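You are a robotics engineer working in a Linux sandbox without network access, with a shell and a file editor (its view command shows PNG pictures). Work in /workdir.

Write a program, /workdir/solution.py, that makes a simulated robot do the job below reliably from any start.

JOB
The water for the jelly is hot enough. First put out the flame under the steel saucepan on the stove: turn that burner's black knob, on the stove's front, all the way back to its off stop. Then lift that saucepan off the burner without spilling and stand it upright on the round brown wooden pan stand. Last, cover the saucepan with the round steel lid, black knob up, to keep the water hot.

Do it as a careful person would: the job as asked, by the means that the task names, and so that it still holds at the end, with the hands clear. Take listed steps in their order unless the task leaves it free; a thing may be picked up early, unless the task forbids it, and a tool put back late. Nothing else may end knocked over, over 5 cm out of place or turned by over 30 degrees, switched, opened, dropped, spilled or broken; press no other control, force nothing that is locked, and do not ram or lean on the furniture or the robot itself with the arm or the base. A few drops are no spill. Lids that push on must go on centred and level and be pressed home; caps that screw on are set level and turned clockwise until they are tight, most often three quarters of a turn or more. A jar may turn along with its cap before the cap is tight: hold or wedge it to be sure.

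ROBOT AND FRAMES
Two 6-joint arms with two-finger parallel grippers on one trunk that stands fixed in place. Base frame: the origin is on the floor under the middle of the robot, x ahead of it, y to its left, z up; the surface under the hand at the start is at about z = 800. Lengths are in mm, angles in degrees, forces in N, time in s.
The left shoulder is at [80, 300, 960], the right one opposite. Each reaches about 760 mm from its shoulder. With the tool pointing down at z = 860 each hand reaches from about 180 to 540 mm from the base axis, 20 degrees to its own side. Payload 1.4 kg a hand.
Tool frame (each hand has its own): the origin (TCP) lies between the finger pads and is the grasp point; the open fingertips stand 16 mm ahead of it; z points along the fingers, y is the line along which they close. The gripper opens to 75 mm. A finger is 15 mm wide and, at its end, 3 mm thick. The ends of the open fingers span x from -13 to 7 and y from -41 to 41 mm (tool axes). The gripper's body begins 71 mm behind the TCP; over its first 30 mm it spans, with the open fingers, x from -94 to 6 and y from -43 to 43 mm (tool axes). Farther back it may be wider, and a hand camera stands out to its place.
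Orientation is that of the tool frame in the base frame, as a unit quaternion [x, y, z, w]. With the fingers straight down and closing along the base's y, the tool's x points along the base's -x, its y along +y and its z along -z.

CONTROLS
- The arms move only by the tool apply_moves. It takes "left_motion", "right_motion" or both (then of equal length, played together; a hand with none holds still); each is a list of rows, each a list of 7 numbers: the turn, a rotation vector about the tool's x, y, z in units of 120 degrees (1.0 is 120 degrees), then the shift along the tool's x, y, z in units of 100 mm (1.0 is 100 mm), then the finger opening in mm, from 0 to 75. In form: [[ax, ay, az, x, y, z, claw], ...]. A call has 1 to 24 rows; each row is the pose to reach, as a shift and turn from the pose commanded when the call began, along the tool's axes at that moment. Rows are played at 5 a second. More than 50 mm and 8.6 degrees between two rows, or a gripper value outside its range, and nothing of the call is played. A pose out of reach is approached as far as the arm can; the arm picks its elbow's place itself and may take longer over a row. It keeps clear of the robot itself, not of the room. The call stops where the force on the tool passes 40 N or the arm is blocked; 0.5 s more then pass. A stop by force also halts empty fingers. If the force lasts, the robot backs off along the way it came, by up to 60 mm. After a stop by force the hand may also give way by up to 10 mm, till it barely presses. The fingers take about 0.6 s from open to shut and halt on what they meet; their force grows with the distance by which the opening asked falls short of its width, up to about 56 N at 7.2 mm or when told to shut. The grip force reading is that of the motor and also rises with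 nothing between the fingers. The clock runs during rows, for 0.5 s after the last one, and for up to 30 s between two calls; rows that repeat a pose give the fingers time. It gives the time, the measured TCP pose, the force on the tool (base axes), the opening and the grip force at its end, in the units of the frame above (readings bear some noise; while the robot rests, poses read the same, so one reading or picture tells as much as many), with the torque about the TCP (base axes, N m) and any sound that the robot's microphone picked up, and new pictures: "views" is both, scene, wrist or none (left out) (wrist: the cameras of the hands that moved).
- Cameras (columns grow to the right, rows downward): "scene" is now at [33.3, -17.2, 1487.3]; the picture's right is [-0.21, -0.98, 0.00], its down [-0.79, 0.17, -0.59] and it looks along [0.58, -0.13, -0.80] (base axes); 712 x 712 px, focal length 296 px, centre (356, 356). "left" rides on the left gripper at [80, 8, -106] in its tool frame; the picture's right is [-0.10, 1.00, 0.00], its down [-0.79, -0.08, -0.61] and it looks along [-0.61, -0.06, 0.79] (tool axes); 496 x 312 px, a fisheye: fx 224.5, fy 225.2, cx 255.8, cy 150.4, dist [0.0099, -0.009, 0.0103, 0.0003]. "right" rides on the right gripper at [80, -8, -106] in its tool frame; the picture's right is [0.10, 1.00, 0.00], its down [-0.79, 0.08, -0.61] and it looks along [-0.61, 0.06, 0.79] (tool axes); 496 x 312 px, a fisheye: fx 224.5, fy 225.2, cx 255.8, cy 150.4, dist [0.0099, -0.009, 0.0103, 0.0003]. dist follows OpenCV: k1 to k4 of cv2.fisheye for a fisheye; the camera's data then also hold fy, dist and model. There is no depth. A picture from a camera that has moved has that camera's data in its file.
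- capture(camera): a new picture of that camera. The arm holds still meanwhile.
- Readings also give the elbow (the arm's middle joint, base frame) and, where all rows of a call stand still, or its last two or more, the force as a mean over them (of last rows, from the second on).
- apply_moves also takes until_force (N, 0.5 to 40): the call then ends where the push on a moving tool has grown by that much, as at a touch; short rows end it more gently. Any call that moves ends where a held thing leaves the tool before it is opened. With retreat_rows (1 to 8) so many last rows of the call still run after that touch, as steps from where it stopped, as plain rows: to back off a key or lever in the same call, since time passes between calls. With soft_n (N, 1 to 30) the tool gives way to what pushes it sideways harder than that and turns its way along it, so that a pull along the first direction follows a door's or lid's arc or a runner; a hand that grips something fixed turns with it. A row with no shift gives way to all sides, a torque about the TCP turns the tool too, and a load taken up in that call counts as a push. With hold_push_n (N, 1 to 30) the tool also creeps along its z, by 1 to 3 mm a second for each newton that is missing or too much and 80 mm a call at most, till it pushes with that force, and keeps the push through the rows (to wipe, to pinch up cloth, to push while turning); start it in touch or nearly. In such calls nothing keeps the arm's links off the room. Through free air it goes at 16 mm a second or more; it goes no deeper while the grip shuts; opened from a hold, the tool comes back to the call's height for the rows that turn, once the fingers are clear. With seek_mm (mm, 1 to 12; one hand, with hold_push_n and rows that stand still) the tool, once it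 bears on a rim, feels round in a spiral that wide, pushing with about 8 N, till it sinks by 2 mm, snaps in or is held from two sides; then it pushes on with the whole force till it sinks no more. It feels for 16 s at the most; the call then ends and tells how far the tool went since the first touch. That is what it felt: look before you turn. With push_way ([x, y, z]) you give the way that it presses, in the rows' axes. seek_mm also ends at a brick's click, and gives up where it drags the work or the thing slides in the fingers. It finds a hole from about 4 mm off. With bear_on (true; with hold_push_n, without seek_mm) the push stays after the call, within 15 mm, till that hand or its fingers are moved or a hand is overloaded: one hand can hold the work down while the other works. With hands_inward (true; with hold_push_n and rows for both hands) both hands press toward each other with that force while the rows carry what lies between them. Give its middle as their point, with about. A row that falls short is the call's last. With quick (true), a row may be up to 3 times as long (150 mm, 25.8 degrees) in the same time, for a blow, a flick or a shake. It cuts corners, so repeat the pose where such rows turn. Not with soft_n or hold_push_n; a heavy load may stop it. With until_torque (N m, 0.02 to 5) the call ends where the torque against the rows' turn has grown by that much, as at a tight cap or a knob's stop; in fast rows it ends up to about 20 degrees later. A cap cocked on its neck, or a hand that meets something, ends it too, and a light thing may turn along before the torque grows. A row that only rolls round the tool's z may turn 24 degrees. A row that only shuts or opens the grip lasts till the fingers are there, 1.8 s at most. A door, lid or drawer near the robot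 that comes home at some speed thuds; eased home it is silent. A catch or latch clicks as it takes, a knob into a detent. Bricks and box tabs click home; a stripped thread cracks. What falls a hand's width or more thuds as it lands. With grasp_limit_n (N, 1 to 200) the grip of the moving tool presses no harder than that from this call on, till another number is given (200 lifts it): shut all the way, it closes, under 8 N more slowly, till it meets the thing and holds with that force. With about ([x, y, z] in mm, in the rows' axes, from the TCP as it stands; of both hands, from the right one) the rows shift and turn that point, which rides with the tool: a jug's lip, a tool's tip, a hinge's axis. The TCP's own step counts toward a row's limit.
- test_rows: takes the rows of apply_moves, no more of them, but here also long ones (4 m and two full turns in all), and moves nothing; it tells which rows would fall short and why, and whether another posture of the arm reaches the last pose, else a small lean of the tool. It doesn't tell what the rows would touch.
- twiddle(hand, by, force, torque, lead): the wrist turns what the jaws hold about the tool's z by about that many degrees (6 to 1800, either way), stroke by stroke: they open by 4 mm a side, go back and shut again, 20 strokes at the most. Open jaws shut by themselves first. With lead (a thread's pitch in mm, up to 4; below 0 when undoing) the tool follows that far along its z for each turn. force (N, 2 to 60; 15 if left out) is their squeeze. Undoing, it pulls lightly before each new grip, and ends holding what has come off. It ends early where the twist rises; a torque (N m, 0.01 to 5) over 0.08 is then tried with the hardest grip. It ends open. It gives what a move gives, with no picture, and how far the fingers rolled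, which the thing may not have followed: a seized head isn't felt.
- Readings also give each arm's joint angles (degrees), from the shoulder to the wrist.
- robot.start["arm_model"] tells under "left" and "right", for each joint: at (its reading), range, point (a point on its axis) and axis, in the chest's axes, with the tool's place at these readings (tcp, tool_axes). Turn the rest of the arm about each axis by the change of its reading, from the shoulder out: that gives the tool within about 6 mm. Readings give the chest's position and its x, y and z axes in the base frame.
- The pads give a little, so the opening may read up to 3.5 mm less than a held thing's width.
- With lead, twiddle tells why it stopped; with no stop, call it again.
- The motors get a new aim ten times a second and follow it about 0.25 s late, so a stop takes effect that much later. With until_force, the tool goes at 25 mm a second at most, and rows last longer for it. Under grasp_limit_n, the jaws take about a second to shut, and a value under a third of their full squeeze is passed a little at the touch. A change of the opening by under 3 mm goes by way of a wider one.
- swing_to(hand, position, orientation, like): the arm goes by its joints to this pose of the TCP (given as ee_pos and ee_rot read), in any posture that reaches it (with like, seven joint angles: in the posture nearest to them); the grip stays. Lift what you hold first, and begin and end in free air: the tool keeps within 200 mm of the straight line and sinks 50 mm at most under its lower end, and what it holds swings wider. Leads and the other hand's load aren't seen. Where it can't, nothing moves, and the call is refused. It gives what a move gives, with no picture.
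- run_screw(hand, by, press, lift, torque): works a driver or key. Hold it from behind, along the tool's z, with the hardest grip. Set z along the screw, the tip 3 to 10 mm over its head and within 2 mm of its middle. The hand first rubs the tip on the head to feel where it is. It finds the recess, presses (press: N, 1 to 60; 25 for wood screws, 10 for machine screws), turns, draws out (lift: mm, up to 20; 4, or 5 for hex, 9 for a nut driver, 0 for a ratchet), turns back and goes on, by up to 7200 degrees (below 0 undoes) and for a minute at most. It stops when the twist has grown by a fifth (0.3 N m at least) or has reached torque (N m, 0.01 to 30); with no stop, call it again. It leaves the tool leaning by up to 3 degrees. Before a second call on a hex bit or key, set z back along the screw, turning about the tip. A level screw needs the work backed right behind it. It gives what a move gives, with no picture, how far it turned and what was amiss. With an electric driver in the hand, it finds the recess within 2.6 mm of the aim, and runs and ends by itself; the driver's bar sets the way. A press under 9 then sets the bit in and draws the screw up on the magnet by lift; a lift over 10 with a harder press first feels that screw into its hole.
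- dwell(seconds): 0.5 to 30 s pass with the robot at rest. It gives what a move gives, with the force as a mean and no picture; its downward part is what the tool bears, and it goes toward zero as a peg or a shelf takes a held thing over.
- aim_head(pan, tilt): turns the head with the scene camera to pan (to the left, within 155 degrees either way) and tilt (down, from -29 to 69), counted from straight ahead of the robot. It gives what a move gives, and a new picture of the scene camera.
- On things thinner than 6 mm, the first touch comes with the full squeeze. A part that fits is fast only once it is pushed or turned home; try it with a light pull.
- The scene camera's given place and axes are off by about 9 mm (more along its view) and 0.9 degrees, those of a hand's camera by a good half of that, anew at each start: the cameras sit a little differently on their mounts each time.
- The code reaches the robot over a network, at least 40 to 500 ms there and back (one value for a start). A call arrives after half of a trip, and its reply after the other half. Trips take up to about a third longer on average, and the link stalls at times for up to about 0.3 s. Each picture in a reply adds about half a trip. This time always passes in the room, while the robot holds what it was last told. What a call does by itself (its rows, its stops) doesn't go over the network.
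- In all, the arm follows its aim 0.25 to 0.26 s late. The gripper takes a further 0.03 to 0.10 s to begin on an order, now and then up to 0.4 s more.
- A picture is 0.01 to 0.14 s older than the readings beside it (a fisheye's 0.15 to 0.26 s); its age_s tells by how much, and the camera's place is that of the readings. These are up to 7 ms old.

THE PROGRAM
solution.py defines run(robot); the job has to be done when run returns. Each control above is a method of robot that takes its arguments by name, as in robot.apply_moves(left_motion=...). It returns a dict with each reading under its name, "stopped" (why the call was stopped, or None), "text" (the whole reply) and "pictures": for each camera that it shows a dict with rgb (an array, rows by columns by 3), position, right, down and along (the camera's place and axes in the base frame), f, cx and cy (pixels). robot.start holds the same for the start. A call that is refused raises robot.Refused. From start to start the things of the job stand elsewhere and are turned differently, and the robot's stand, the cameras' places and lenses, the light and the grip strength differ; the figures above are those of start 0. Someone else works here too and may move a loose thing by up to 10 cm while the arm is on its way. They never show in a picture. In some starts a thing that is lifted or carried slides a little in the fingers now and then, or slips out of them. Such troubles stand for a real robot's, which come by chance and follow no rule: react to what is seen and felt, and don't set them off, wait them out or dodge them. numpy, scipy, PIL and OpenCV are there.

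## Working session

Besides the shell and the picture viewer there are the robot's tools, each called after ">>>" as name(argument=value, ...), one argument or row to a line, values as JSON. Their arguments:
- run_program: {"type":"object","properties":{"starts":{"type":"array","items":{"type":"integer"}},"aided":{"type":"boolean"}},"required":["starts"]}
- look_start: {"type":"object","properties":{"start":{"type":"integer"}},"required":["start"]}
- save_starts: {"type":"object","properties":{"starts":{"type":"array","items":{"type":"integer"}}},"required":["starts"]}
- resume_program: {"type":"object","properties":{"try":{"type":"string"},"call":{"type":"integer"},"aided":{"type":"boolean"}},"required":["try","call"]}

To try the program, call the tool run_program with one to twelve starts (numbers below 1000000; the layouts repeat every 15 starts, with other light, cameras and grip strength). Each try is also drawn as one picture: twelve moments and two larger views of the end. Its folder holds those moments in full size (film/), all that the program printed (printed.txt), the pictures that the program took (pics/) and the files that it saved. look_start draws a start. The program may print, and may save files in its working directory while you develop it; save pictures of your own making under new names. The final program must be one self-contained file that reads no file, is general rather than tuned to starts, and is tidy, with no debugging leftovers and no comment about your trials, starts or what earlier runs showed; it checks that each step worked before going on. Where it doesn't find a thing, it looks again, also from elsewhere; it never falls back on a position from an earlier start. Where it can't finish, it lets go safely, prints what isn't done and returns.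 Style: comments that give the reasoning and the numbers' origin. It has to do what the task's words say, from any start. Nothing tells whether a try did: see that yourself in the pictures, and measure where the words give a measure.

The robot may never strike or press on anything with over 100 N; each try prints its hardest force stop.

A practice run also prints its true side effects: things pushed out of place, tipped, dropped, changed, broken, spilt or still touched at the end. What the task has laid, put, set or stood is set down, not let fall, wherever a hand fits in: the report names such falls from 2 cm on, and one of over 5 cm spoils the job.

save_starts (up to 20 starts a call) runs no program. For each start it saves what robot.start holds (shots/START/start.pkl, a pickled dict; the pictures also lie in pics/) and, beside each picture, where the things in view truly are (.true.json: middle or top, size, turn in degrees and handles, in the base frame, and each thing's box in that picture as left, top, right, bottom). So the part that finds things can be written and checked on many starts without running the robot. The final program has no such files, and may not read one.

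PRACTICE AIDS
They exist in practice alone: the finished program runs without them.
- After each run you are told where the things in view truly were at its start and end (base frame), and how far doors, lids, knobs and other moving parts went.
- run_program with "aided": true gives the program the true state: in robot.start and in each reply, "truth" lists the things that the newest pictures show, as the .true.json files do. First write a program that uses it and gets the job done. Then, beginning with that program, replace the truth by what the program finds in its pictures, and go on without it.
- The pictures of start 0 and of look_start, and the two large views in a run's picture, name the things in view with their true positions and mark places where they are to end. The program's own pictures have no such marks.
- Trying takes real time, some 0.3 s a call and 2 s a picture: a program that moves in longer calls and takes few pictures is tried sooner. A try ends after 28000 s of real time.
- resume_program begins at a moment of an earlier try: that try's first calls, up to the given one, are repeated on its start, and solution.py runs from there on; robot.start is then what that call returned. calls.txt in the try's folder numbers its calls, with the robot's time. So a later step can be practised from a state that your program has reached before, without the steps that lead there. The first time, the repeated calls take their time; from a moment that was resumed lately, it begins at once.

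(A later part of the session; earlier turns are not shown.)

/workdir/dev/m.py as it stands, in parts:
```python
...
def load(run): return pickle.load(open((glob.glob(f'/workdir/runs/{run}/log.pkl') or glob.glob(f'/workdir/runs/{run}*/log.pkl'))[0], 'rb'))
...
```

View /workdir/dev/img/a.png

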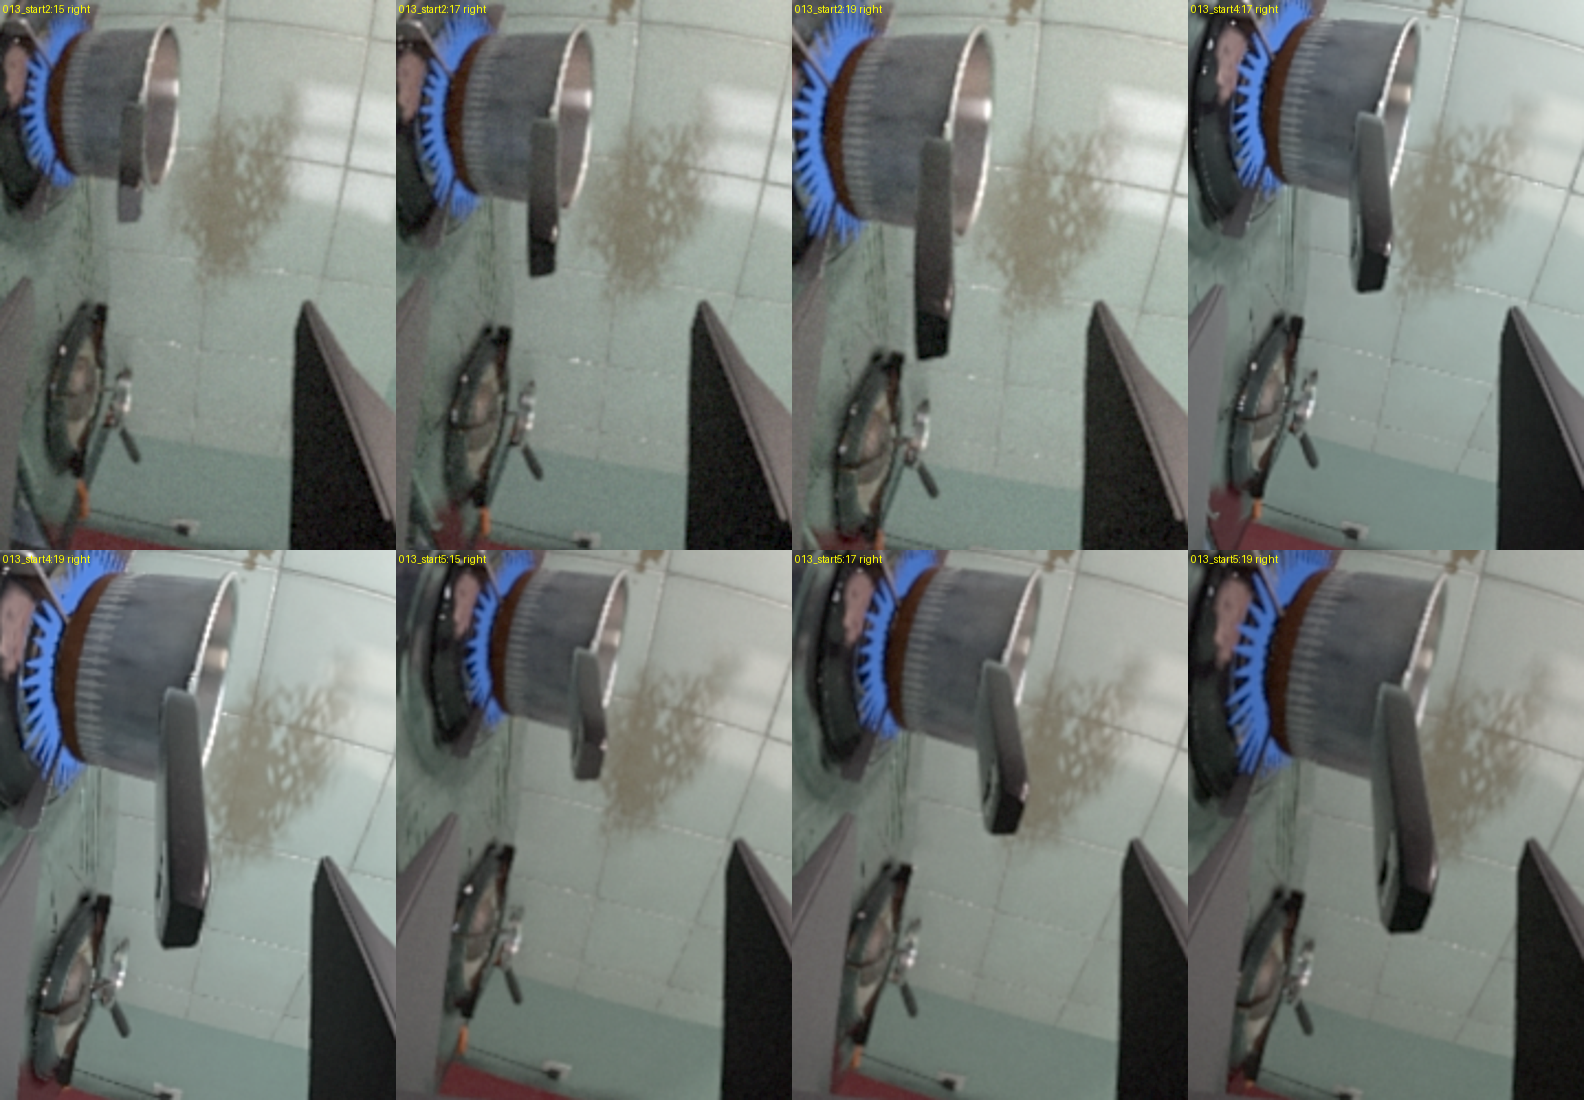

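```bash
cd /workdir; ls; ls dev runs; cat dev/core.py
```

```text
dev
pics
runs
shots
solution.py
start0
dev:
a1.py
a2.py
a3.py
core.py
e1.py
e2.py
e3.py
e4.py
e5.py
e6.py
e7.py
e8.py
img
lib.py
m.py
mont.py
rec.py
see.py
t1.py
t10.py
t11.py
t12.py
t2.py
t3.py
t4.py
t5.py
t6.py
t7.py
t8.py
t9.py

runs:
002_start0
003_start0
004_start0
004_start6
005_start6
006_start6
007_start5
008_start5
009_start6
010_start0
011_start1
011_start13
011_start3
011_start7
012_start10
012_start13
013_start11
013_start2
013_start4
013_start5
013_start9
import cv2
import numpy as np
from scipy.ndimage import map_coordinates
from scipy.optimize import least_squares
from scipy.spatial.transform import Rotation

X, Y, Z = np.eye(3)


class Failed(Exception):
    """A step cannot be finished; the text says why."""


# ---------------------------------------------------------------- geometry

def unit(v):
    return np.asarray(v, float) / np.linalg.norm(v, axis=-1, keepdims=True)


def turn(vector):
    """The rotation matrix of a rotation vector in degrees."""
    return cv2.Rodrigues(np.radians(np.asarray(vector, float)))[0]


def turn_vector(matrix):
    return np.degrees(Rotation.from_matrix(matrix).as_rotvec())


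def pointing(pitch, yaw=0.0):
    """Tool axes with the fingers `pitch` below level, `yaw` to the left, closing sideways."""
    return turn(Z * yaw) @ turn(Y * (pitch - 90)) @ np.diag([-1.0, 1.0, -1.0])


def bearing(v):
    return np.degrees(np.arctan2(v[1], v[0]))


def apart(a, b):
    """Distance seen from above."""
    return float(np.hypot(a[0] - b[0], a[1] - b[1]))


def at_height(point, z):
    return np.array([point[0], point[1], z], float)


def ease(count, ramp):
    """`count` fractions up to 1 at an even pace, gathering and losing speed over `ramp` steps."""
    step = np.arange(count) + 0.5
    pace = np.minimum(1, np.minimum(step, count - step) / ramp)
    return np.cumsum(pace) / pace.sum()


# ---------------------------------------------------------------- the robot

class Rig:
    """The robot with its latest readings."""

    def __init__(self, robot):
        self.robot = robot
        self.readings = dict(robot.start)
        self.left, self.right = Arm(self, "left"), Arm(self, "right")

    def call(self, control, **arguments):
        reply = getattr(self.robot, control)(**arguments)
        self.readings.update(reply)
        return reply

    def picture(self, camera):
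        return self.call("capture", camera=camera)["pictures"][camera]


class Arm:
    """One arm. A pose is a pair: the TCP's place and the matrix of the tool's axes."""

    JOINTS = [0, 1, 3, 4, 5, 6]  # the third of the seven listed joints is fixed

    def __init__(self, rig, side):
        self.rig, self.side = rig, side
        model = rig.readings["arm_model"][side]
        chest, axes = np.array(rig.readings["chest position"]), np.array(rig.readings["chest axes"])
        self.home = np.array(model["at"])[self.JOINTS]
        self.low, self.high = np.array(model["range"])[self.JOINTS].T
        self.points = chest + np.array(model["point"])[self.JOINTS] @ axes
        self.axes = unit(np.array(model["axis"])[self.JOINTS] @ axes)
        self.home_pose = (chest + model["tcp"] @ axes,
                          Rotation.from_matrix((model["tool_axes"] @ axes).T).as_matrix())
        self.aim = self.pose  # the commanded pose, from which rows are counted
        self.opening = 75

    @property
    def pose(self):
        readings = self.rig.readings
        return (np.array(readings[self.side + "_ee_pos"]),
                Rotation.from_quat(readings[self.side + "_ee_rot"]).as_matrix())

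    @property
    def joints(self):
        return np.array(self.rig.readings[self.side + "_joint angles"])[self.JOINTS]

    @property
    def gap(self):
        return self.rig.readings[self.side + "_finger_gap"]

    def forward(self, joints):
        """The pose at these joint angles, and a point on and the direction of each joint's axis."""
        shift, rotation, points, axes = np.zeros(3), np.eye(3), [], []
        for point, axis, angle in zip(self.points, self.axes, joints - self.home):
            points.append(rotation @ point + shift)
            axes.append(rotation @ axis)
            rotation = rotation @ turn(axis * angle)
            shift = points[-1] - rotation @ point
        place, tool = self.home_pose
        return (rotation @ place + shift, rotation @ tool), np.array(points), np.array(axes)

    def solve(self, pose, joints=None):
        """Joint angles for a pose by damped least squares, or None if it is out of reach."""
        joints = self.home if joints is None else joints
        for _ in range(40):
            (place, tool), points, axes = self.forward(joints)
            # A radian counts like 200 mm, about the length of the hand.
            error = np.r_[pose[0] - place, 200 * np.radians(turn_vector(pose[1] @ tool.T))]
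            if np.linalg.norm(error) < 0.2:
                return joints
            jacobian = np.c_[np.cross(axes, place - points), 200 * axes]
            step = np.degrees(np.linalg.solve(jacobian @ jacobian.T + 100 * np.eye(6), jacobian @ error))
            joints = np.clip(joints + step * min(1, 25 / abs(step).max()), self.low, self.high)
        return None

    def room(self, *poses):
        """The degrees that the tightest joint has left at these poses; below 0 if one is out of reach."""
        least, joints = np.inf, None
        for pose in poses:
            joints = self.solve(pose, joints)
            if joints is None:
                return -1.0
            least = min(least, (joints - self.low).min(), (self.high - joints).min())
        return least

    def play(self, aims, step=25, **options):
        """Command these poses in turn, in rows of at most `step` mm. Returns why it stopped, or None."""
        poses = [self.aim]
        for place, tool in aims:
            start, start_tool = poses[-1]
            spin = turn_vector(tool @ start_tool.T)
            # The robot allows 50 mm and 8.6 degrees a row.
            count = int(max(np.linalg.norm(place - start) / step, np.linalg.norm(spin) / min(8.5, step / 4))) + 1
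            poses += [(start + (place - start) * k / count, turn(spin * k / count) @ start_tool)
                      for k in range(1, count + 1)]
        for first in range(1, len(poses), 24):
            origin, axes = self.aim
            batch = poses[first:first + 24]
            rows = [np.r_[turn_vector(axes.T @ tool) / 120, (place - origin) @ axes / 100, self.opening].tolist()
                    for place, tool in batch]
            stopped = self.rig.call("apply_moves", **{self.side + "_motion": rows}, **options)["stopped"]
            self.aim = self.pose if stopped else batch[-1]
            if stopped:
                return stopped
        return None

    def aim_for(self, pose):
        """The command that should give this pose if the arm goes on trailing as it does now."""
        place, tool = self.pose
        return self.aim[0] + pose[0] - place, pose[1] @ tool.T @ self.aim[1]

    def move(self, pose, corrections=0, **options):
        """Go straight to a pose, then work off what the joints' friction left of the way."""
        stopped = self.play([pose], **options)
        for _ in range(corrections):
            if stopped or np.linalg.norm(self.pose[0] - pose[0]) < 1.5:
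                break
            stopped = self.play([self.aim_for(pose)], **options)
        return stopped

    def swing(self, pose):
        """A long way through free air."""
        reply = self.rig.call("swing_to", hand=self.side, position=pose[0].tolist(),
                              orientation=Rotation.from_matrix(pose[1]).as_quat().tolist())
        self.aim = self.pose if reply["stopped"] else pose
        if reply["stopped"]:
            raise Failed(f"the {self.side} arm met something on its way")

    def grip(self, opening, force=200):
        self.opening = opening
        self.play([self.aim] * 3, grasp_limit_n=force)
        return self.gap

    def park(self):
        """Out to its own side, 200 mm above the counter, where it hides nothing from the head."""
        side = np.sign(self.points[0][1])
        self.swing((np.array([270, 510 * side, 1000]), pointing(65, 45 * side)))

    def picture(self):
        return self.rig.picture(self.side)
```

```bash
cd /workdir/dev; cat see.py; cat rec.py; cat m.py
```

```text
# ---------------------------------------------------------------- finding outlines in pictures

class View:
    """A picture with its camera."""

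    def __init__(self, picture):
        self.camera = picture
        self.axes = np.array([picture["right"], picture["down"], picture["along"]])
        self.rgb = cv2.GaussianBlur(picture["rgb"].astype(np.float32), (0, 0), 0.7)
        self.grey = self.rgb.mean(axis=2)
        # Red against blue, in per cent of the brightness, so that shade and glare change it little.
        red, _, blue = cv2.split(cv2.GaussianBlur(self.rgb, (0, 0), 0.8))
        self.warmth = 100 * (red - blue) / (red + blue + 20)

    def project(self, points):
        camera = self.camera
        x, y, z = np.moveaxis((points - camera["position"]) @ self.axes.T, -1, 0)
        if camera.get("model") == "fisheye":
            off_axis = np.hypot(x, y) + 1e-9
            angle = np.arctan2(off_axis, z)
            scale = angle * np.polyval([*camera["dist"][::-1], 1], angle ** 2) / off_axis
        else:
            scale = 1 / z
        return np.stack([camera["cx"] + camera["f"] * x * scale,
                         camera["cy"] + camera.get("fy", camera["f"]) * y * scale], axis=-1)

    def read(self, image, pixels):
        """An image's values between its pixels; NaN outside it."""
        return map_coordinates(image, [pixels[..., 1], pixels[..., 0]], order=1, cval=np.nan)

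    def at(self, image, points):
        return self.read(image, self.project(points))

    def trace(self, points, tangents):
        """Where an outline lies in the picture, and the normals to the right of its direction."""
        pixels = self.project(points)
        along = unit(self.project(points + tangents) - pixels)
        return pixels, np.stack([-along[..., 1], along[..., 0]], axis=-1)

    def contrast(self, kind, pixels, normals):
        """How much an edge of this kind shows at these places; 1 is a plain one."""
        image, plain = (self.warmth, 5) if kind == "brown" else (self.grey, 6 if kind == "dark" else 15)
        inner, outer = self.read(image, pixels - 1.5 * normals), self.read(image, pixels + 1.5 * normals)
        if kind == "line":
            step = self.read(image, pixels) - (inner + outer) / 2 - abs(inner - outer) / 4
        elif kind == "any":
            step = abs(inner - outer)
        else:
            step = outer - inner if kind == "dark" else inner - outer
        return np.nan_to_num(step / plain)

    def search(self, kind, outline, shifts):
        """For each shift of an outline, the share of it that lies on edges of that kind."""
        points, tangents = outline
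        return np.concatenate([
            np.tanh(self.contrast(kind, *self.trace(points + part[:, None], tangents))).mean(axis=1)
            for part in np.array_split(shifts, len(shifts) // 2000 + 1)])

    def fit(self, kind, outline_of, guess, spread, reaches=(4, 2.5, 1.5, 1.5)):
        """Pull outline_of(numbers) onto the edges within some pixels of it.

        `spread` tells how far each number may be from its guess. Returns the numbers and
        the share of the outline that then lies on an edge.
        """
        numbers = guess = np.asarray(guess, float)
        for reach in reaches:
            pixels, normals = self.trace(*outline_of(numbers))
            steps = np.linspace(-reach, reach, 25)
            across = pixels[:, None] + steps[:, None] * normals[:, None]
            contrast = self.contrast(kind, across, normals[:, None])
            best = np.argmax(contrast * (1 - 0.3 * (steps / reach) ** 2), axis=1)
            each = np.arange(len(best))
            edges = across[each, best]
            weight = np.tanh(contrast[each, best].clip(0)) * (abs(steps[best]) < reach)

            def misfit(n):
                return ((self.project(outline_of(n)[0]) - edges) * normals).sum(axis=1)

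            numbers = least_squares(lambda n: np.r_[weight * misfit(n), 0.5 * (n - guess) / spread],
                                    numbers, loss="cauchy", f_scale=0.7, max_nfev=15).x
        return numbers, float(np.mean(weight * (abs(misfit(numbers)) < 1)))


def circle(centre, radius, axes=np.eye(3), count=60):
    """Points and tangents of a circle round the third of `axes`, anticlockwise seen from that side."""
    angle = np.linspace(0, 2 * np.pi, count, endpoint=False)[:, None]
    first, second = axes[:, 0], axes[:, 1]
    return (centre + radius * (np.cos(angle) * first + np.sin(angle) * second),
            np.cos(angle) * second - np.sin(angle) * first)


def grid(*spans):
    """All shifts in a box, given as (least, most, step) for x, y and z."""
    lines = [np.arange(least, most + step / 2, step) for least, most, step in spans]
    return np.stack(np.meshgrid(*lines), axis=-1).reshape(-1, 3)


def peaks(scores, places, count, distance=40):
    """The best places, each at least `distance` from a better one."""
    scores = scores.copy()
    for _ in range(count):
        place = places[np.argmax(scores)]
        yield place
        scores[np.linalg.norm(places - place, axis=1) < distance] = -np.inf


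def lines(corners, count=12):
    """Points and tangents of straight edges, each given by its two ends."""
    first, last = np.moveaxis(np.asarray(corners, float), 1, 0)[:, :, None]
    points = first + (last - first) * np.linspace(0, 1, count)[:, None]
    return points.reshape(-1, 3), np.repeat(unit(last - first)[:, 0], count, axis=0)


# ---- dev recorder
import pickle, sys, traceback
np.set_printoptions(precision=1, suppress=True, linewidth=200)
LOG = []; TRUTH = {}; DEV = []
def note(*a):
    if not DEV: DEV.append(open('dev.txt', 'w'))
    print(*a, file=DEV[0], flush=True)
class Rec:
    def __init__(s, robot):
        s.r = robot; s.start = robot.start; s.Refused = robot.Refused
        s.keep('start', {}, robot.start, '')
    def keep(s, name, kw, rep, who):
        for t in rep.get('truth') or []: TRUTH[t['name']] = t
        LOG.append(dict(name=name, kw=kw, rep=rep, who=who))
        h = kw.get('hand') or ('left' if 'left_motion' in kw else 'right' if 'right_motion' in kw else None)
        line = f"{len(LOG)-1:3d} t={rep.get('t')} {who} {name}"
        if h:
            line += f" {h[0]}{len(kw.get(h+'_motion', []))} p={rep[h+'_ee_pos']} gap={rep[h+'_finger_gap']} F={rep[h+'_wrist_force']}"
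        if name == 'capture': line += ' ' + kw['camera']
        if rep.get('stopped'): line += ' STOP ' + rep['stopped'][:110]
        for k in rep:
            if 'sound' in k or 'hear' in k: line += f' {k}={rep[k]}'
        note(line)
    def __getattr__(s, name):
        def f(**kw):
            rep = getattr(s.r, name)(**kw)
            st = [fr.name for fr in traceback.extract_stack()[:-1]]
            st = [n for n in st[st.index('run') + 1:] if n not in ('run', 'call', 'play', 'picture', '<lambda>')]
            s.keep(name, kw, rep, '>'.join(st))
            return rep
        return f
_run = run
def run(robot):
    try: _run(Rec(robot))
    finally: pickle.dump(LOG, open('log.pkl', 'wb'))
import sys, pickle, glob, numpy as np
from PIL import Image, ImageDraw
def load(run): return pickle.load(open((glob.glob(f'/workdir/runs/{run}/log.pkl') or glob.glob(f'/workdir/runs/{run}*/log.pkl'))[0], 'rb'))
def montage(ims, cols, out='/workdir/dev/img/a.png'):
    w = max(i.width for i in ims); h = max(i.height for i in ims)
    M = Image.new('RGB', (w * cols, h * ((len(ims) + cols - 1) // cols)))
    for i, im in enumerate(ims): M.paste(im, ((i % cols) * w, (i // cols) * h))
    M.save(out)
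def pil(rgb, sc=1, g=.7, crop=None, label=''):
    im = Image.fromarray(np.asarray(rgb).astype(np.uint8))
    if crop: im = im.crop(crop)
    im = im.resize((int(im.width * sc), int(im.height * sc)), Image.BICUBIC).point(lambda v: int(255 * (v / 255) ** g))
    ImageDraw.Draw(im).text((3, 3), label, fill=(255, 255, 0)); return im
if __name__ == '__main__':  # cols scale gamma run:idx,idx[@crop] ...
    cols, sc, g = int(sys.argv[1]), float(sys.argv[2]), float(sys.argv[3]); ims = []
    for a in sys.argv[4:]:
        crop = None
        if '@' in a: a, c = a.split('@'); crop = tuple(map(int, c.split(',')))
        run, idx = a.split(':'); L = load(run)
        for i in idx.split(','):
            for k, p in L[int(i)]['rep']['pictures'].items(): ims.append(pil(p['rgb'], sc, g, crop, f'{run}:{i} {k}'))
    montage(ims, cols)
```

```bash
cd /workdir/dev; cat a1.py; echo ------; cat a3.py; echo -----; cat t9.py; echo ----; cat t10.py; echo ----; cat t12.py
```

```text
WEIGHT = 8.4
STIFF = np.radians([80, 80, 80, 10, 10, 10])
def levers(arm, joints, centre):
    _, points, axes = arm.forward(joints)
    return np.einsum('ij,ij->i', np.cross(centre - points, -Z), axes)
def bearing_up(arm, pose, com, joints, share):
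    joints = arm.solve(pose, joints)
    torque = WEIGHT * share * levers(arm, joints, pose[0] + pose[1] @ com) / 1000
    torque[3:] -= np.clip(torque[3:] * .3, -.4, .4)
    return arm.forward(joints - torque / STIFF)[0], joints
def tp(name='steel saucepan'):
    t = TRUTH[name]; note('      ', name, {k: t[k] for k in ('centre', 'tilt', 'yaw', 'foot_top_z', 'handles', 'now') if k in t})

def knob(rig):
    K = np.array(TRUTH['left burner knob']['centre'])
    def at(back, roll, up=5):
        R = turn(X * roll); return K + R @ [-back, 0, up], R @ pointing(40)
    arm = max((rig.left, rig.right), key=lambda a: a.room(at(90, 0, 30), at(20, -45), at(20, 0), at(20, 50)))
    note('knob arm', arm.side, [a.room(at(90, 0, 30), at(20, -45), at(20, 0), at(20, 50)) for a in (rig.left, rig.right)])
    arm.swing(at(150, 0, 110))
    arm.move(at(90, 0, 25)); arm.picture()
    arm.move(at(60, -45, 10), 2); arm.picture()
    arm.move(at(40, -45), 1); arm.picture()
    arm.move(at(22, -45), 1); arm.picture()
    gap = arm.grip(0, 12); arm.picture(); tp('left burner knob')
    arm.play([at(22, r) for r in range(-40, 56, 5)]); arm.picture(); tp('left burner knob')
    arm.grip(75)
    arm.move(at(40, 45)); arm.move(at(55, 0, 10)); arm.picture(); tp('left burner knob')
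    arm.move(at(150, 0, 110))
    if arm is rig.left: arm.park()

def pan(rig):
    arm = rig.right
    hd = np.array(TRUTH['steel saucepan']['handles'][0]); c = hd[:2] + [150, -7]
    R = pointing(13, -2.7) @ turn(Z * 90)
    if R[1, 0] < 0: R = R @ turn(Z * 180)
    p = hd - 10 * R[:, 2] + 8 * R[:, 0]
    arm.swing((p - 140 * R[:, 2], R)); arm.opening = 70; arm.picture()
    arm.move((p - 85 * R[:, 2], R), 2); arm.picture()
    arm.move((p - 40 * R[:, 2], R), 1); arm.picture()
    arm.move((p, R), 2); arm.picture()
    arm.grip(0); arm.picture(); tp()
    p, R = arm.pose
    C = np.array([c[0] - 8, c[1], 950]); com = R.T @ (C - p)
    S = np.array(TRUTH['wooden pan stand']['centre'])
    def pose(C, yaw): R1 = turn(Z * yaw) @ R; return C - R1 @ com, R1
    best = []
    q = arm.joints
    for yaw in range(30, 125, 3):
        q1 = arm.solve(pose(at_height(S, 851), yaw), q)
        if q1 is None: continue
        q = q1
        room = min((q - arm.low).min(), (arm.high - q).min())
        best.append((abs(levers(arm, q, at_height(S, 851))[3:]).max() + 8 * max(0, 10 - room), yaw))
    cost, yaw = min(best); note('yaw', yaw, cost)
    def carry(states, tag):
        q = arm.joints; aims = []
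        for C1, y, share in states:
            aim, q = bearing_up(arm, pose(C1, y), com, q, share); aims.append(aim)
        stop = arm.play(aims, step=49.9, views='scene')
        note(tag, 'err', arm.pose[0] - pose(C1, y)[0], turn_vector(arm.pose[1] @ pose(C1, y)[1].T), 'com', arm.pose[0] + arm.pose[1] @ com, 'lag', arm.solve(arm.aim, arm.joints) - arm.joints); tp()
        arm.picture()
        return stop
    C1 = C + [0, 0, 60]; C2 = at_height(S, C1[2])
    st = [(C, 0, f) for f in (.34, .67, 1)] + [(C + (C1 - C) * s, 0, 1) for s in (.25, .6, .9)] + [(C1 + (C2 - C1) * s, yaw * s, 1) for s in ease(17, 3)]
    if carry(st, 'lift'): return
    C3 = at_height(S, 851 + 60)
    if carry([(C2 + (C3 - C2) * s, yaw, 1) for s in ease(10, 3)], 'low'): return
    C4 = at_height(S, 851)
    if carry([(C3 + (C4 - C3) * s, yaw, 1) for s in ease(10, 3)] + [(C4, yaw, f) for f in np.linspace(.9, 0, 10)], 'down'): return
    arm.grip(70); arm.picture(); tp()
    p, R = arm.pose
    arm.move((p - 90 * R[:, 2], R)); arm.picture()
    arm.move((p - 90 * R[:, 2] + 80 * Z, R))
    arm.park(); rig.picture('scene'); tp(); tp('wooden pan stand')

def lid(rig):
    L = at_height(TRUTH['saucepan lid']['centre'], 828)
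    t = TRUTH['steel saucepan']; h = np.array(t['handles'][0]); P = at_height(t['centre'] + turn(Z * (t['yaw'] - 175)) @ [68.5, -6, 0], 828 + 93)
    note('pan axis', P)
    def at(arm, point, pitch, up=0): return point + up * Z, pointing(pitch, bearing(point - arm.points[0]))
    options = [(min(a.room(at(a, L, p), at(a, L, p, 150), at(a, P, p, 60), at(a, P, p)), 12) + p / 100, p, a) for a in (rig.left, rig.right) for p in range(45, 81, 5)]
    _, pitch, arm = max(options, key=lambda o: o[0]); note('lid', arm.side, pitch, _)
    arm.opening = 60
    p, R = at(arm, L, pitch); arm.swing((p - 110 * R[:, 2] + 10 * Z, R)); arm.picture(); tp('saucepan lid')
    arm.move((p - 45 * R[:, 2], R), 2); arm.picture()
    arm.move(at(arm, L, pitch), 2); arm.picture()
    arm.grip(0, 30); arm.picture(); tp('saucepan lid')
    arm.move(at(arm, L, pitch, 150)); arm.picture(); rig.picture('scene'); tp('saucepan lid')
    arm.move(at(arm, P + 130 * unit(at_height(L - P, 0)), pitch, 55)); arm.picture(); rig.picture('scene')
    arm.move(at(arm, P, pitch, 35), 2); arm.picture(); rig.picture('scene'); tp('saucepan lid')
    for up in (15, 5, -5):
        arm.move(at(arm, P, pitch, up), step=10); arm.picture(); tp('saucepan lid')
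    arm.grip(60); arm.picture(); tp('saucepan lid')
    arm.move(at(arm, P, pitch, 70)); arm.picture()
    arm.park(); rig.picture('scene'); tp('saucepan lid'); tp()

def run(robot):
    rig = Rig(robot)
    rig.left.park(); rig.right.park()
    rig.call('aim_head', pan=0, tilt=52)
    knob(rig); pan(rig); lid(rig)
------


def fingers(arm):
    side = np.sign(arm.points[0][1])
    arm.swing((np.array([400, 330 * side, 1100]), pointing(15, -10 * side)))
    arm.picture(); arm.grip(30); arm.picture(); arm.grip(75)

def pan(rig):
    arm = rig.right
    hd = np.array(TRUTH['steel saucepan']['handles'][0])
    R = pointing(13, -2.7) @ turn(Z * 90)
    if R[1, 0] < 0: R = R @ turn(Z * 180)
    p = hd - 10 * R[:, 2] + 8 * R[:, 0]
    arm.swing((p - 150 * R[:, 2], R)); arm.picture()
    arm.move((p - 100 * R[:, 2], R)); arm.picture()
    arm.move((p - 50 * R[:, 2], R)); arm.picture()
    arm.move((p, R), 1); arm.picture()

def run(robot):
    rig = Rig(robot)
    for arm in (rig.left, rig.right):
        fingers(arm); arm.park()
    rig.call('aim_head', pan=0, tilt=48)
    pan(rig)
-----
exec(open('core.py').read()); exec(open('see.py').read())
import pickle, json, time
from m import load
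np.set_printoptions(precision=1, suppress=True, linewidth=200)
items=[]
for n in range(20):
    st=pickle.load(open(f'../shots/{n}/start.pkl','rb'))
    T={t['name']:t for f in ('scene','left','right') for t in json.load(open(f'../shots/{n}/pics/000_{f}.true.json'))['things']}
    items.append((f's{n}',st['pictures']['scene'],T))
for r in ('010','011_start1','011_start3','011_start7','011_start13'):
    L=load(r); T={t['name']:t for e in (L[0],L[3]) for t in e['rep']['truth']}
    items.append((r[-3:],L[3]['rep']['pictures']['scene'],T))
for name,p,T in items:
    v=View(p); t0=time.time(); out=name+' '
    for kind,rad,z,key,box in (('brown',72,813,'wooden pan stand',(260,620,4)),('bright',78,802,'saucepan lid',(260,620,4)),('line',71.5,992,'steel saucepan',(600,950,4))):
        sh=grid(box,(-550,550,4),(z,z,1))
        sc=v.search(kind,circle(np.zeros(3),rad,count=32),sh)
        tr=np.array(T[key]['centre'])+([68.5,-6,0] if kind=='line' else 0)
        res=[]
        for c in peaks(sc,sh,4):
            n,sup=v.fit(kind,lambda n:circle(np.r_[n[:2],z],n[2]),[*c[:2],rad],[20,20,1.5])
            res.append((sup,n))
        res.sort(key=lambda r:-r[0]); sup,n=res[0]
        oth=max([s for s,m in res if apart(m,n)>20] or [0])
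        out+=f'| {kind} {sup:.2f}/{oth:.2f} e={(n[:2]-tr[:2]).round().astype(int)} r={n[2]:.1f} '
    print(out,f'{time.time()-t0:.1f}s')
----
exec(open('core.py').read()); exec(open('see.py').read())
import pickle, json, time
from m import *
np.set_printoptions(precision=1, suppress=True, linewidth=200)
FRONT=np.c_[-Y,Z,-X]
ims=[]
for r in ('010','011_start1','011_start3','011_start7','011_start13'):
    L=load(r); T={}
    for i,e in enumerate(L):
        for t in e['rep'].get('truth') or []: T[t['name']]=t
        if e['who']!='knob' or e['name']!='capture': continue
        side=e['kw']['camera']; p=e['rep']['pictures'][side]
        gap=[x['rep'][side+'_finger_gap'] for x in L[:i] if side+'_finger_gap' in x['rep']][-1]
        if gap<70: continue
        v=View(p); K=np.array(T['left burner knob']['centre']); t0=time.time()
        sh=K+[5,0,0]+grid((-36,36,12),(-60,60,2.5),(-40,40,2.5))
        sc=v.search('dark',circle(np.zeros(3),22.5,FRONT,32),sh)
        res=sorted([v.fit('dark',lambda n:circle(n,22.5,FRONT),c,30,(3,2,1.5))[::-1] for c in peaks(sc,sh,3,15)],key=lambda r:-r[0])
        sup,c=res[0]; oth=max([s for s,m in res if np.linalg.norm((m-c)[1:])>8] or [0])
        a=np.radians(np.arange(-40,140.))[:,None,None]; rad=np.linspace(16.5,21,6)[:,None]
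        prof=v.at(v.grey,c+rad*(-Z*np.cos(a)-Y*np.sin(a))).mean(1)
        peak=prof[12:-12]-np.maximum(prof[:-24],prof[24:]); ang=np.arange(-28,128)
        k=np.argmax(peak[:140]); sec=peak[:140][abs(ang[:140]-ang[k])>15].max()
        g=np.linspace(-45,45,180); im=v.at(v.grey,c-Y*g[None,:,None]-Z*g[:,None,None])
        if len(ims)<40: ims.append(pil(np.repeat(np.nan_to_num(im)[...,None],3,2).clip(0,255),1,.55,None,f'{r[-2:]}:{i}'))
        print(r[-3:],i,f'sup {sup:.2f}/{oth:.2f}',c-K,f'dist {np.linalg.norm(c-p["position"]):.0f} ptr {ang[k]} ({peak[k]:.0f}/{sec:.0f}) true {T["left burner knob"]["now"]} {time.time()-t0:.1f}s')
montage(ims,10)
----
exec(open('core.py').read()); exec(open('see.py').read())
from m import *
np.set_printoptions(precision=1, suppress=True, linewidth=200)
def fingers(g,m):
    y0,y1,x0,x1,xa,xb=m
    e=np.array([[[xa,g+y0,14],[xb,g+y1,-10]],[[x1,g,-10],[x0,g,14]]])
    return lines(np.r_[e,e[:,::-1]*[1,-1,1]])
data=[]
for s in (2,4,5,9,11):
  L=load(f'013_start{s}')
  for i in (2,4,8,10):
    n=L[i]['kw']['camera']; p=L[i]['rep']['pictures'][n]
    rr=[e['rep'] for e in L[:i+1] if n+'_ee_pos' in e['rep']][-1]
    data.append((s,n,View(p),np.array(rr[n+'_ee_pos']),Rotation.from_quat(rr[n+'_ee_rot']).as_matrix(),rr[n+'_finger_gap']/2))
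m=m0=np.array([3,10,-12,-35.,6,6])
def ol(d,sh,m):
    P,T=fingers(d[5],m); return d[3]+(P+sh)@d[4].T,T@d[4].T
def one(d,m):
    v=d[2]; sh=grid(*[(-14,14,1.5)]*3)
    c=sh[np.argmax(v.search('bright',ol(d,0,m),sh@d[4].T))]
    return v.fit('bright',lambda n:ol(d,n,m),c,30)
for it in range(4):
    S=[];E=[]
    for d in data:
        v=d[2]; n,sup=one(d,m); S.append(n)
        px,nm=v.trace(*ol(d,n,m)); st=np.linspace(-4,4,33); ac=px[:,None]+st[:,None]*nm[:,None]
        c=v.contrast('bright',ac,nm[:,None]); b=c.argmax(1); E.append((ac[np.arange(len(b)),b],nm))
    S=np.array(S)
    def res(x):
        T=x[6:].reshape(-1,3)
        return np.concatenate([((d[2].project(ol(d,T[k//2],x[:6])[0])-E[k][0])*E[k][1]).sum(1) for k,d in enumerate(data)]+[T.ravel()/10,T.mean(0)*3,(x[:6]-m0)/10])
    r=least_squares(res,np.r_[m,S[::2].ravel()],loss='soft_l1',f_scale=.5); m=r.x[:6]; print(m,np.median(abs(r.fun)))
for d in data: n,sup=one(d,m); print(d[0],d[1],d[5],n,d[2].axes@(d[4]@n),round(sup,2))
```

```bash
cd /workdir/dev; rm -f img/a.png; python3 m.py 4 1 0.7 013_start2:15,17,19,22 013_start4:15,17,19,22 013_start5:15,17,19,22 013_start9:15,17,19,22; python3 - <<'E'
from m import *
L=load('013_start2')
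for i,e in enumerate(L):
    print(i,e['name'],e['who'],list(e['rep'].get('pictures',{}) or {}),[t['name'] for t in e['rep'].get('truth') or []])
for t in L[13]['rep']['truth']: print(t)
E
```

```text
0 start  ['scene', 'right', 'left'] ['left burner knob', 'steel saucepan', 'wooden pan stand', 'saucepan lid', 'blue measuring spoon', 'banana slice', 'banana slice', 'banana slice', 'spoilt banana slice', 'banana slice', 'banana slice', 'banana slice', 'right burner knob', 'mango cube', 'mango cube', 'mango cube']
1 swing_to fingers>swing [] ['left burner knob', 'steel saucepan', 'wooden pan stand', 'saucepan lid', 'blue measuring spoon', 'right burner knob', 'banana slice', 'banana slice', 'banana slice', 'banana slice', 'banana slice', 'banana slice', 'spoilt banana slice', 'gas stove', 'mango cube', 'mango cube']
2 capture fingers ['left'] ['left burner knob', 'steel saucepan', 'wooden pan stand', 'saucepan lid', 'blue measuring spoon', 'right burner knob', 'banana slice', 'banana slice', 'banana slice', 'banana slice', 'banana slice', 'banana slice', 'banana slice', 'banana slice', 'spoilt banana slice', 'gas stove']
3 apply_moves fingers>grip [] ['left burner knob', 'steel saucepan', 'wooden pan stand', 'saucepan lid', 'blue measuring spoon', 'right burner knob', 'banana slice', 'banana slice', 'banana slice', 'banana slice', 'banana slice', 'banana slice', 'banana slice', 'banana slice', 'spoilt banana slice', 'gas stove']
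4 capture fingers ['left'] ['left burner knob', 'steel saucepan', 'wooden pan stand', 'saucepan lid', 'blue measuring spoon', 'right burner knob', 'banana slice', 'banana slice', 'banana slice', 'banana slice', 'banana slice', 'banana slice', 'banana slice', 'banana slice', 'spoilt banana slice', 'gas stove']
5 apply_moves fingers>grip [] ['left burner knob', 'steel saucepan', 'wooden pan stand', 'saucepan lid', 'blue measuring spoon', 'right burner knob', 'banana slice', 'banana slice', 'banana slice', 'banana slice', 'banana slice', 'banana slice', 'banana slice', 'banana slice', 'spoilt banana slice', 'gas stove']
6 swing_to park>swing [] ['left burner knob', 'steel saucepan', 'wooden pan stand', 'saucepan lid', 'blue measuring spoon', 'right burner knob', 'gas stove', 'banana slice', 'black grape', 'banana slice', 'banana slice', 'green grape', 'banana slice', 'green grape', 'banana slice', 'drip tray']
7 swing_to fingers>swing [] ['left burner knob', 'steel saucepan', 'wooden pan stand', 'saucepan lid', 'blue measuring spoon', 'right burner knob', 'banana slice', 'black grape', 'banana slice', 'green grape', 'banana slice', 'banana slice', 'green grape', 'banana slice', 'banana slice', 'black grape']
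8 capture fingers ['right'] ['left burner knob', 'steel saucepan', 'wooden pan stand', 'saucepan lid', 'blue measuring spoon', 'right burner knob', 'banana slice', 'black grape', 'banana slice', 'green grape', 'banana slice', 'banana slice', 'green grape', 'banana slice', 'banana slice', 'black grape']
9 apply_moves fingers>grip [] ['left burner knob', 'steel saucepan', 'wooden pan stand', 'saucepan lid', 'blue measuring spoon', 'right burner knob', 'banana slice', 'black grape', 'banana slice', 'green grape', 'banana slice', 'banana slice', 'green grape', 'banana slice', 'banana slice', 'black grape']
10 capture fingers ['right'] ['left burner knob', 'steel saucepan', 'wooden pan stand', 'saucepan lid', 'blue measuring spoon', 'right burner knob', 'banana slice', 'black grape', 'banana slice', 'green grape', 'banana slice', 'banana slice', 'green grape', 'banana slice', 'banana slice', 'black grape']
11 apply_moves fingers>grip [] ['left burner knob', 'steel saucepan', 'wooden pan stand', 'saucepan lid', 'blue measuring spoon', 'right burner knob', 'banana slice', 'black grape', 'banana slice', 'green grape', 'banana slice', 'banana slice', 'green grape', 'banana slice', 'banana slice', 'black grape']
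12 swing_to park>swing [] ['left burner knob', 'steel saucepan', 'wooden pan stand', 'saucepan lid', 'blue measuring spoon', 'right burner knob', 'banana slice', 'black grape', 'banana slice', 'green grape', 'banana slice', 'banana slice', 'green grape', 'tea towel', 'banana slice', 'banana slice']
13 aim_head  ['scene'] ['left burner knob', 'steel saucepan', 'wooden pan stand', 'saucepan lid', 'blue measuring spoon', 'right burner knob', 'banana slice', 'black grape', 'banana slice', 'green grape', 'banana slice', 'banana slice', 'green grape', 'tea towel', 'banana slice', 'banana slice']
14 swing_to pan>swing [] ['left burner knob', 'steel saucepan', 'wooden pan stand', 'saucepan lid', 'blue measuring spoon', 'pan support', 'burner head', 'drip tray', 'gas stove', 'banana slice', 'black grape', 'banana slice', 'green grape', 'round cake mould', 'banana slice', 'banana slice']
15 capture pan ['right'] ['left burner knob', 'steel saucepan', 'wooden pan stand', 'saucepan lid', 'blue measuring spoon', 'pan support', 'burner head', 'drip tray', 'gas stove', 'banana slice', 'black grape', 'banana slice', 'green grape', 'round cake mould', 'banana slice', 'banana slice']
16 apply_moves pan>move [] ['left burner knob', 'steel saucepan', 'wooden pan stand', 'saucepan lid', 'blue measuring spoon', 'pan support', 'burner head', 'drip tray', 'gas stove', 'round cake mould', 'banana slice', 'right burner knob', 'black grape', 'banana slice', 'green grape', 'banana slice']
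17 capture pan ['right'] ['left burner knob', 'steel saucepan', 'wooden pan stand', 'saucepan lid', 'blue measuring spoon', 'pan support', 'burner head', 'drip tray', 'gas stove', 'round cake mould', 'banana slice', 'right burner knob', 'black grape', 'banana slice', 'green grape', 'banana slice']
18 apply_moves pan>move [] ['left burner knob', 'steel saucepan', 'wooden pan stand', 'saucepan lid', 'pan support', 'burner head', 'drip tray', 'blue measuring spoon', 'gas stove', 'round cake mould', 'right burner knob', 'banana slice', 'black grape', 'banana slice', 'steel cup of sugar', 'green grape']
19 capture pan ['right'] ['left burner knob', 'steel saucepan', 'wooden pan stand', 'saucepan lid', 'pan support', 'burner head', 'drip tray', 'blue measuring spoon', 'gas stove', 'round cake mould', 'right burner knob', 'banana slice', 'black grape', 'banana slice', 'steel cup of sugar', 'green grape']
20 apply_moves pan>move [] ['left burner knob', 'steel saucepan', 'wooden pan stand', 'saucepan lid', 'pan support', 'burner head', 'drip tray', 'gas stove', 'blue measuring spoon', 'round cake mould', 'steel cup of sugar', 'right burner knob', 'pan support', 'burner head', 'banana slice', 'drip tray']
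21 apply_moves pan>move [] ['left burner knob', 'steel saucepan', 'wooden pan stand', 'saucepan lid', 'pan support', 'burner head', 'drip tray', 'gas stove', 'blue measuring spoon', 'round cake mould', 'steel cup of sugar', 'right burner knob', 'pan support', 'burner head', 'drip tray', 'banana slice']
22 capture pan ['right'] ['left burner knob', 'steel saucepan', 'wooden pan stand', 'saucepan lid', 'pan support', 'burner head', 'drip tray', 'gas stove', 'blue measuring spoon', 'round cake mould', 'steel cup of sugar', 'right burner knob', 'pan support', 'burner head', 'drip tray', 'banana slice']
{'name': 'left burner knob', 'centre': [629.0, -147.0, 856.0], 'handles': [[613.0, -147.0, 856.0]], 'moves': 'turns', 'axis': [-1.0, 0.0, 0.0], 'pivot': [645.0, -147.0, 856.0], 'now': 90.0, 'shut_open': [0.0, 140.0]}
{'name': 'steel saucepan', 'centre': [747.0, -144.0, 970.0], 'size': [286.0, 147.0, 115.0], 'yaw': 175.0, 'tilt': 0, 'foot_top_z': [912.0, 1027.0], 'handles': [[666.0, -143.0, 1006.0]]}
{'name': 'wooden pan stand', 'centre': [405.0, 237.0, 807.0], 'size': [144.0, 144.0, 13.0], 'yaw': 59.0, 'tilt': 0, 'foot_top_z': [800.0, 813.0]}
{'name': 'saucepan lid', 'centre': [400.0, -111.0, 816.0], 'size': [156.0, 156.0, 33.0], 'yaw': 131.0, 'tilt': 0, 'foot_top_z': [800.0, 833.0], 'handles': [[400.0, -111.0, 827.0]]}
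{'name': 'blue measuring spoon', 'centre': [494.0, -285.0, 808.0], 'size': [133.0, 40.0, 17.0], 'yaw': 7.0, 'tilt': 0, 'foot_top_z': [800.0, 817.0]}
{'name': 'right burner knob', 'centre': [629.0, -502.0, 856.0], 'handles': [[613.0, -502.0, 856.0]], 'moves': 'turns', 'axis': [-1.0, 0.0, 0.0], 'pivot': [645.0, -502.0, 856.0], 'now': 0.0, 'shut_open': [0.0, 140.0]}
{'name': 'banana slice', 'centre': [642.0, 413.0, 818.0], 'size': [27.0, 28.0, 11.0], 'yaw': -84.0, 'tilt': 2, 'foot_top_z': [812.0, 824.0]}
{'name': 'black grape', 'centre': [637.0, 620.0, 812.0], 'size': [25.0, 16.0, 16.0], 'yaw': -111.0, 'tilt': 22, 'foot_top_z': [801.0, 822.0]}
{'name': 'banana slice', 'centre': [652.0, 447.0, 818.0], 'size': [27.0, 29.0, 9.0], 'yaw': 30.0, 'tilt': 2, 'foot_top_z': [813.0, 823.0]}
{'name': 'green grape', 'centre': [632.0, 643.0, 812.0], 'size': [25.0, 16.0, 16.0], 'yaw': -24.0, 'tilt': 22, 'foot_top_z': [801.0, 822.0]}
{'name': 'banana slice', 'centre': [643.0, 411.0, 809.0], 'size': [28.0, 29.0, 9.0], 'yaw': -76.0, 'tilt': 0, 'foot_top_z': [804.0, 813.0]}
{'name': 'banana slice', 'centre': [652.0, 447.0, 809.0], 'size': [27.0, 28.0, 10.0], 'yaw': 21.0, 'tilt': 0, 'foot_top_z': [804.0, 814.0]}
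{'name': 'green grape', 'centre': [649.0, 598.0, 812.0], 'size': [25.0, 16.0, 16.0], 'yaw': 82.0, 'tilt': 22, 'foot_top_z': [801.0, 822.0]}
{'name': 'tea towel', 'centre': [498.0, -838.0, 803.0], 'corners': [[663.0, -956.0, 801.0], [662.0, -728.0, 802.0], [331.0, -724.0, 801.0], [336.0, -955.0, 801.0]], 'top_z': 816.0, 'own_corners': [[331.0, -724.0, 801.0], [333.0, -729.0, 803.0], [340.0, -728.0, 804.0], [344.0, -728.0, 806.0]], 'lies_open': 0.26}
{'name': 'banana slice', 'centre': [646.0, 368.0, 818.0], 'size': [30.0, 31.0, 10.0], 'yaw': -41.0, 'tilt': 2, 'foot_top_z': [813.0, 824.0]}
{'name': 'banana slice', 'centre': [646.0, 369.0, 809.0], 'size': [29.0, 29.0, 10.0], 'yaw': -35.0, 'tilt': 0, 'foot_top_z': [804.0, 814.0]}
```

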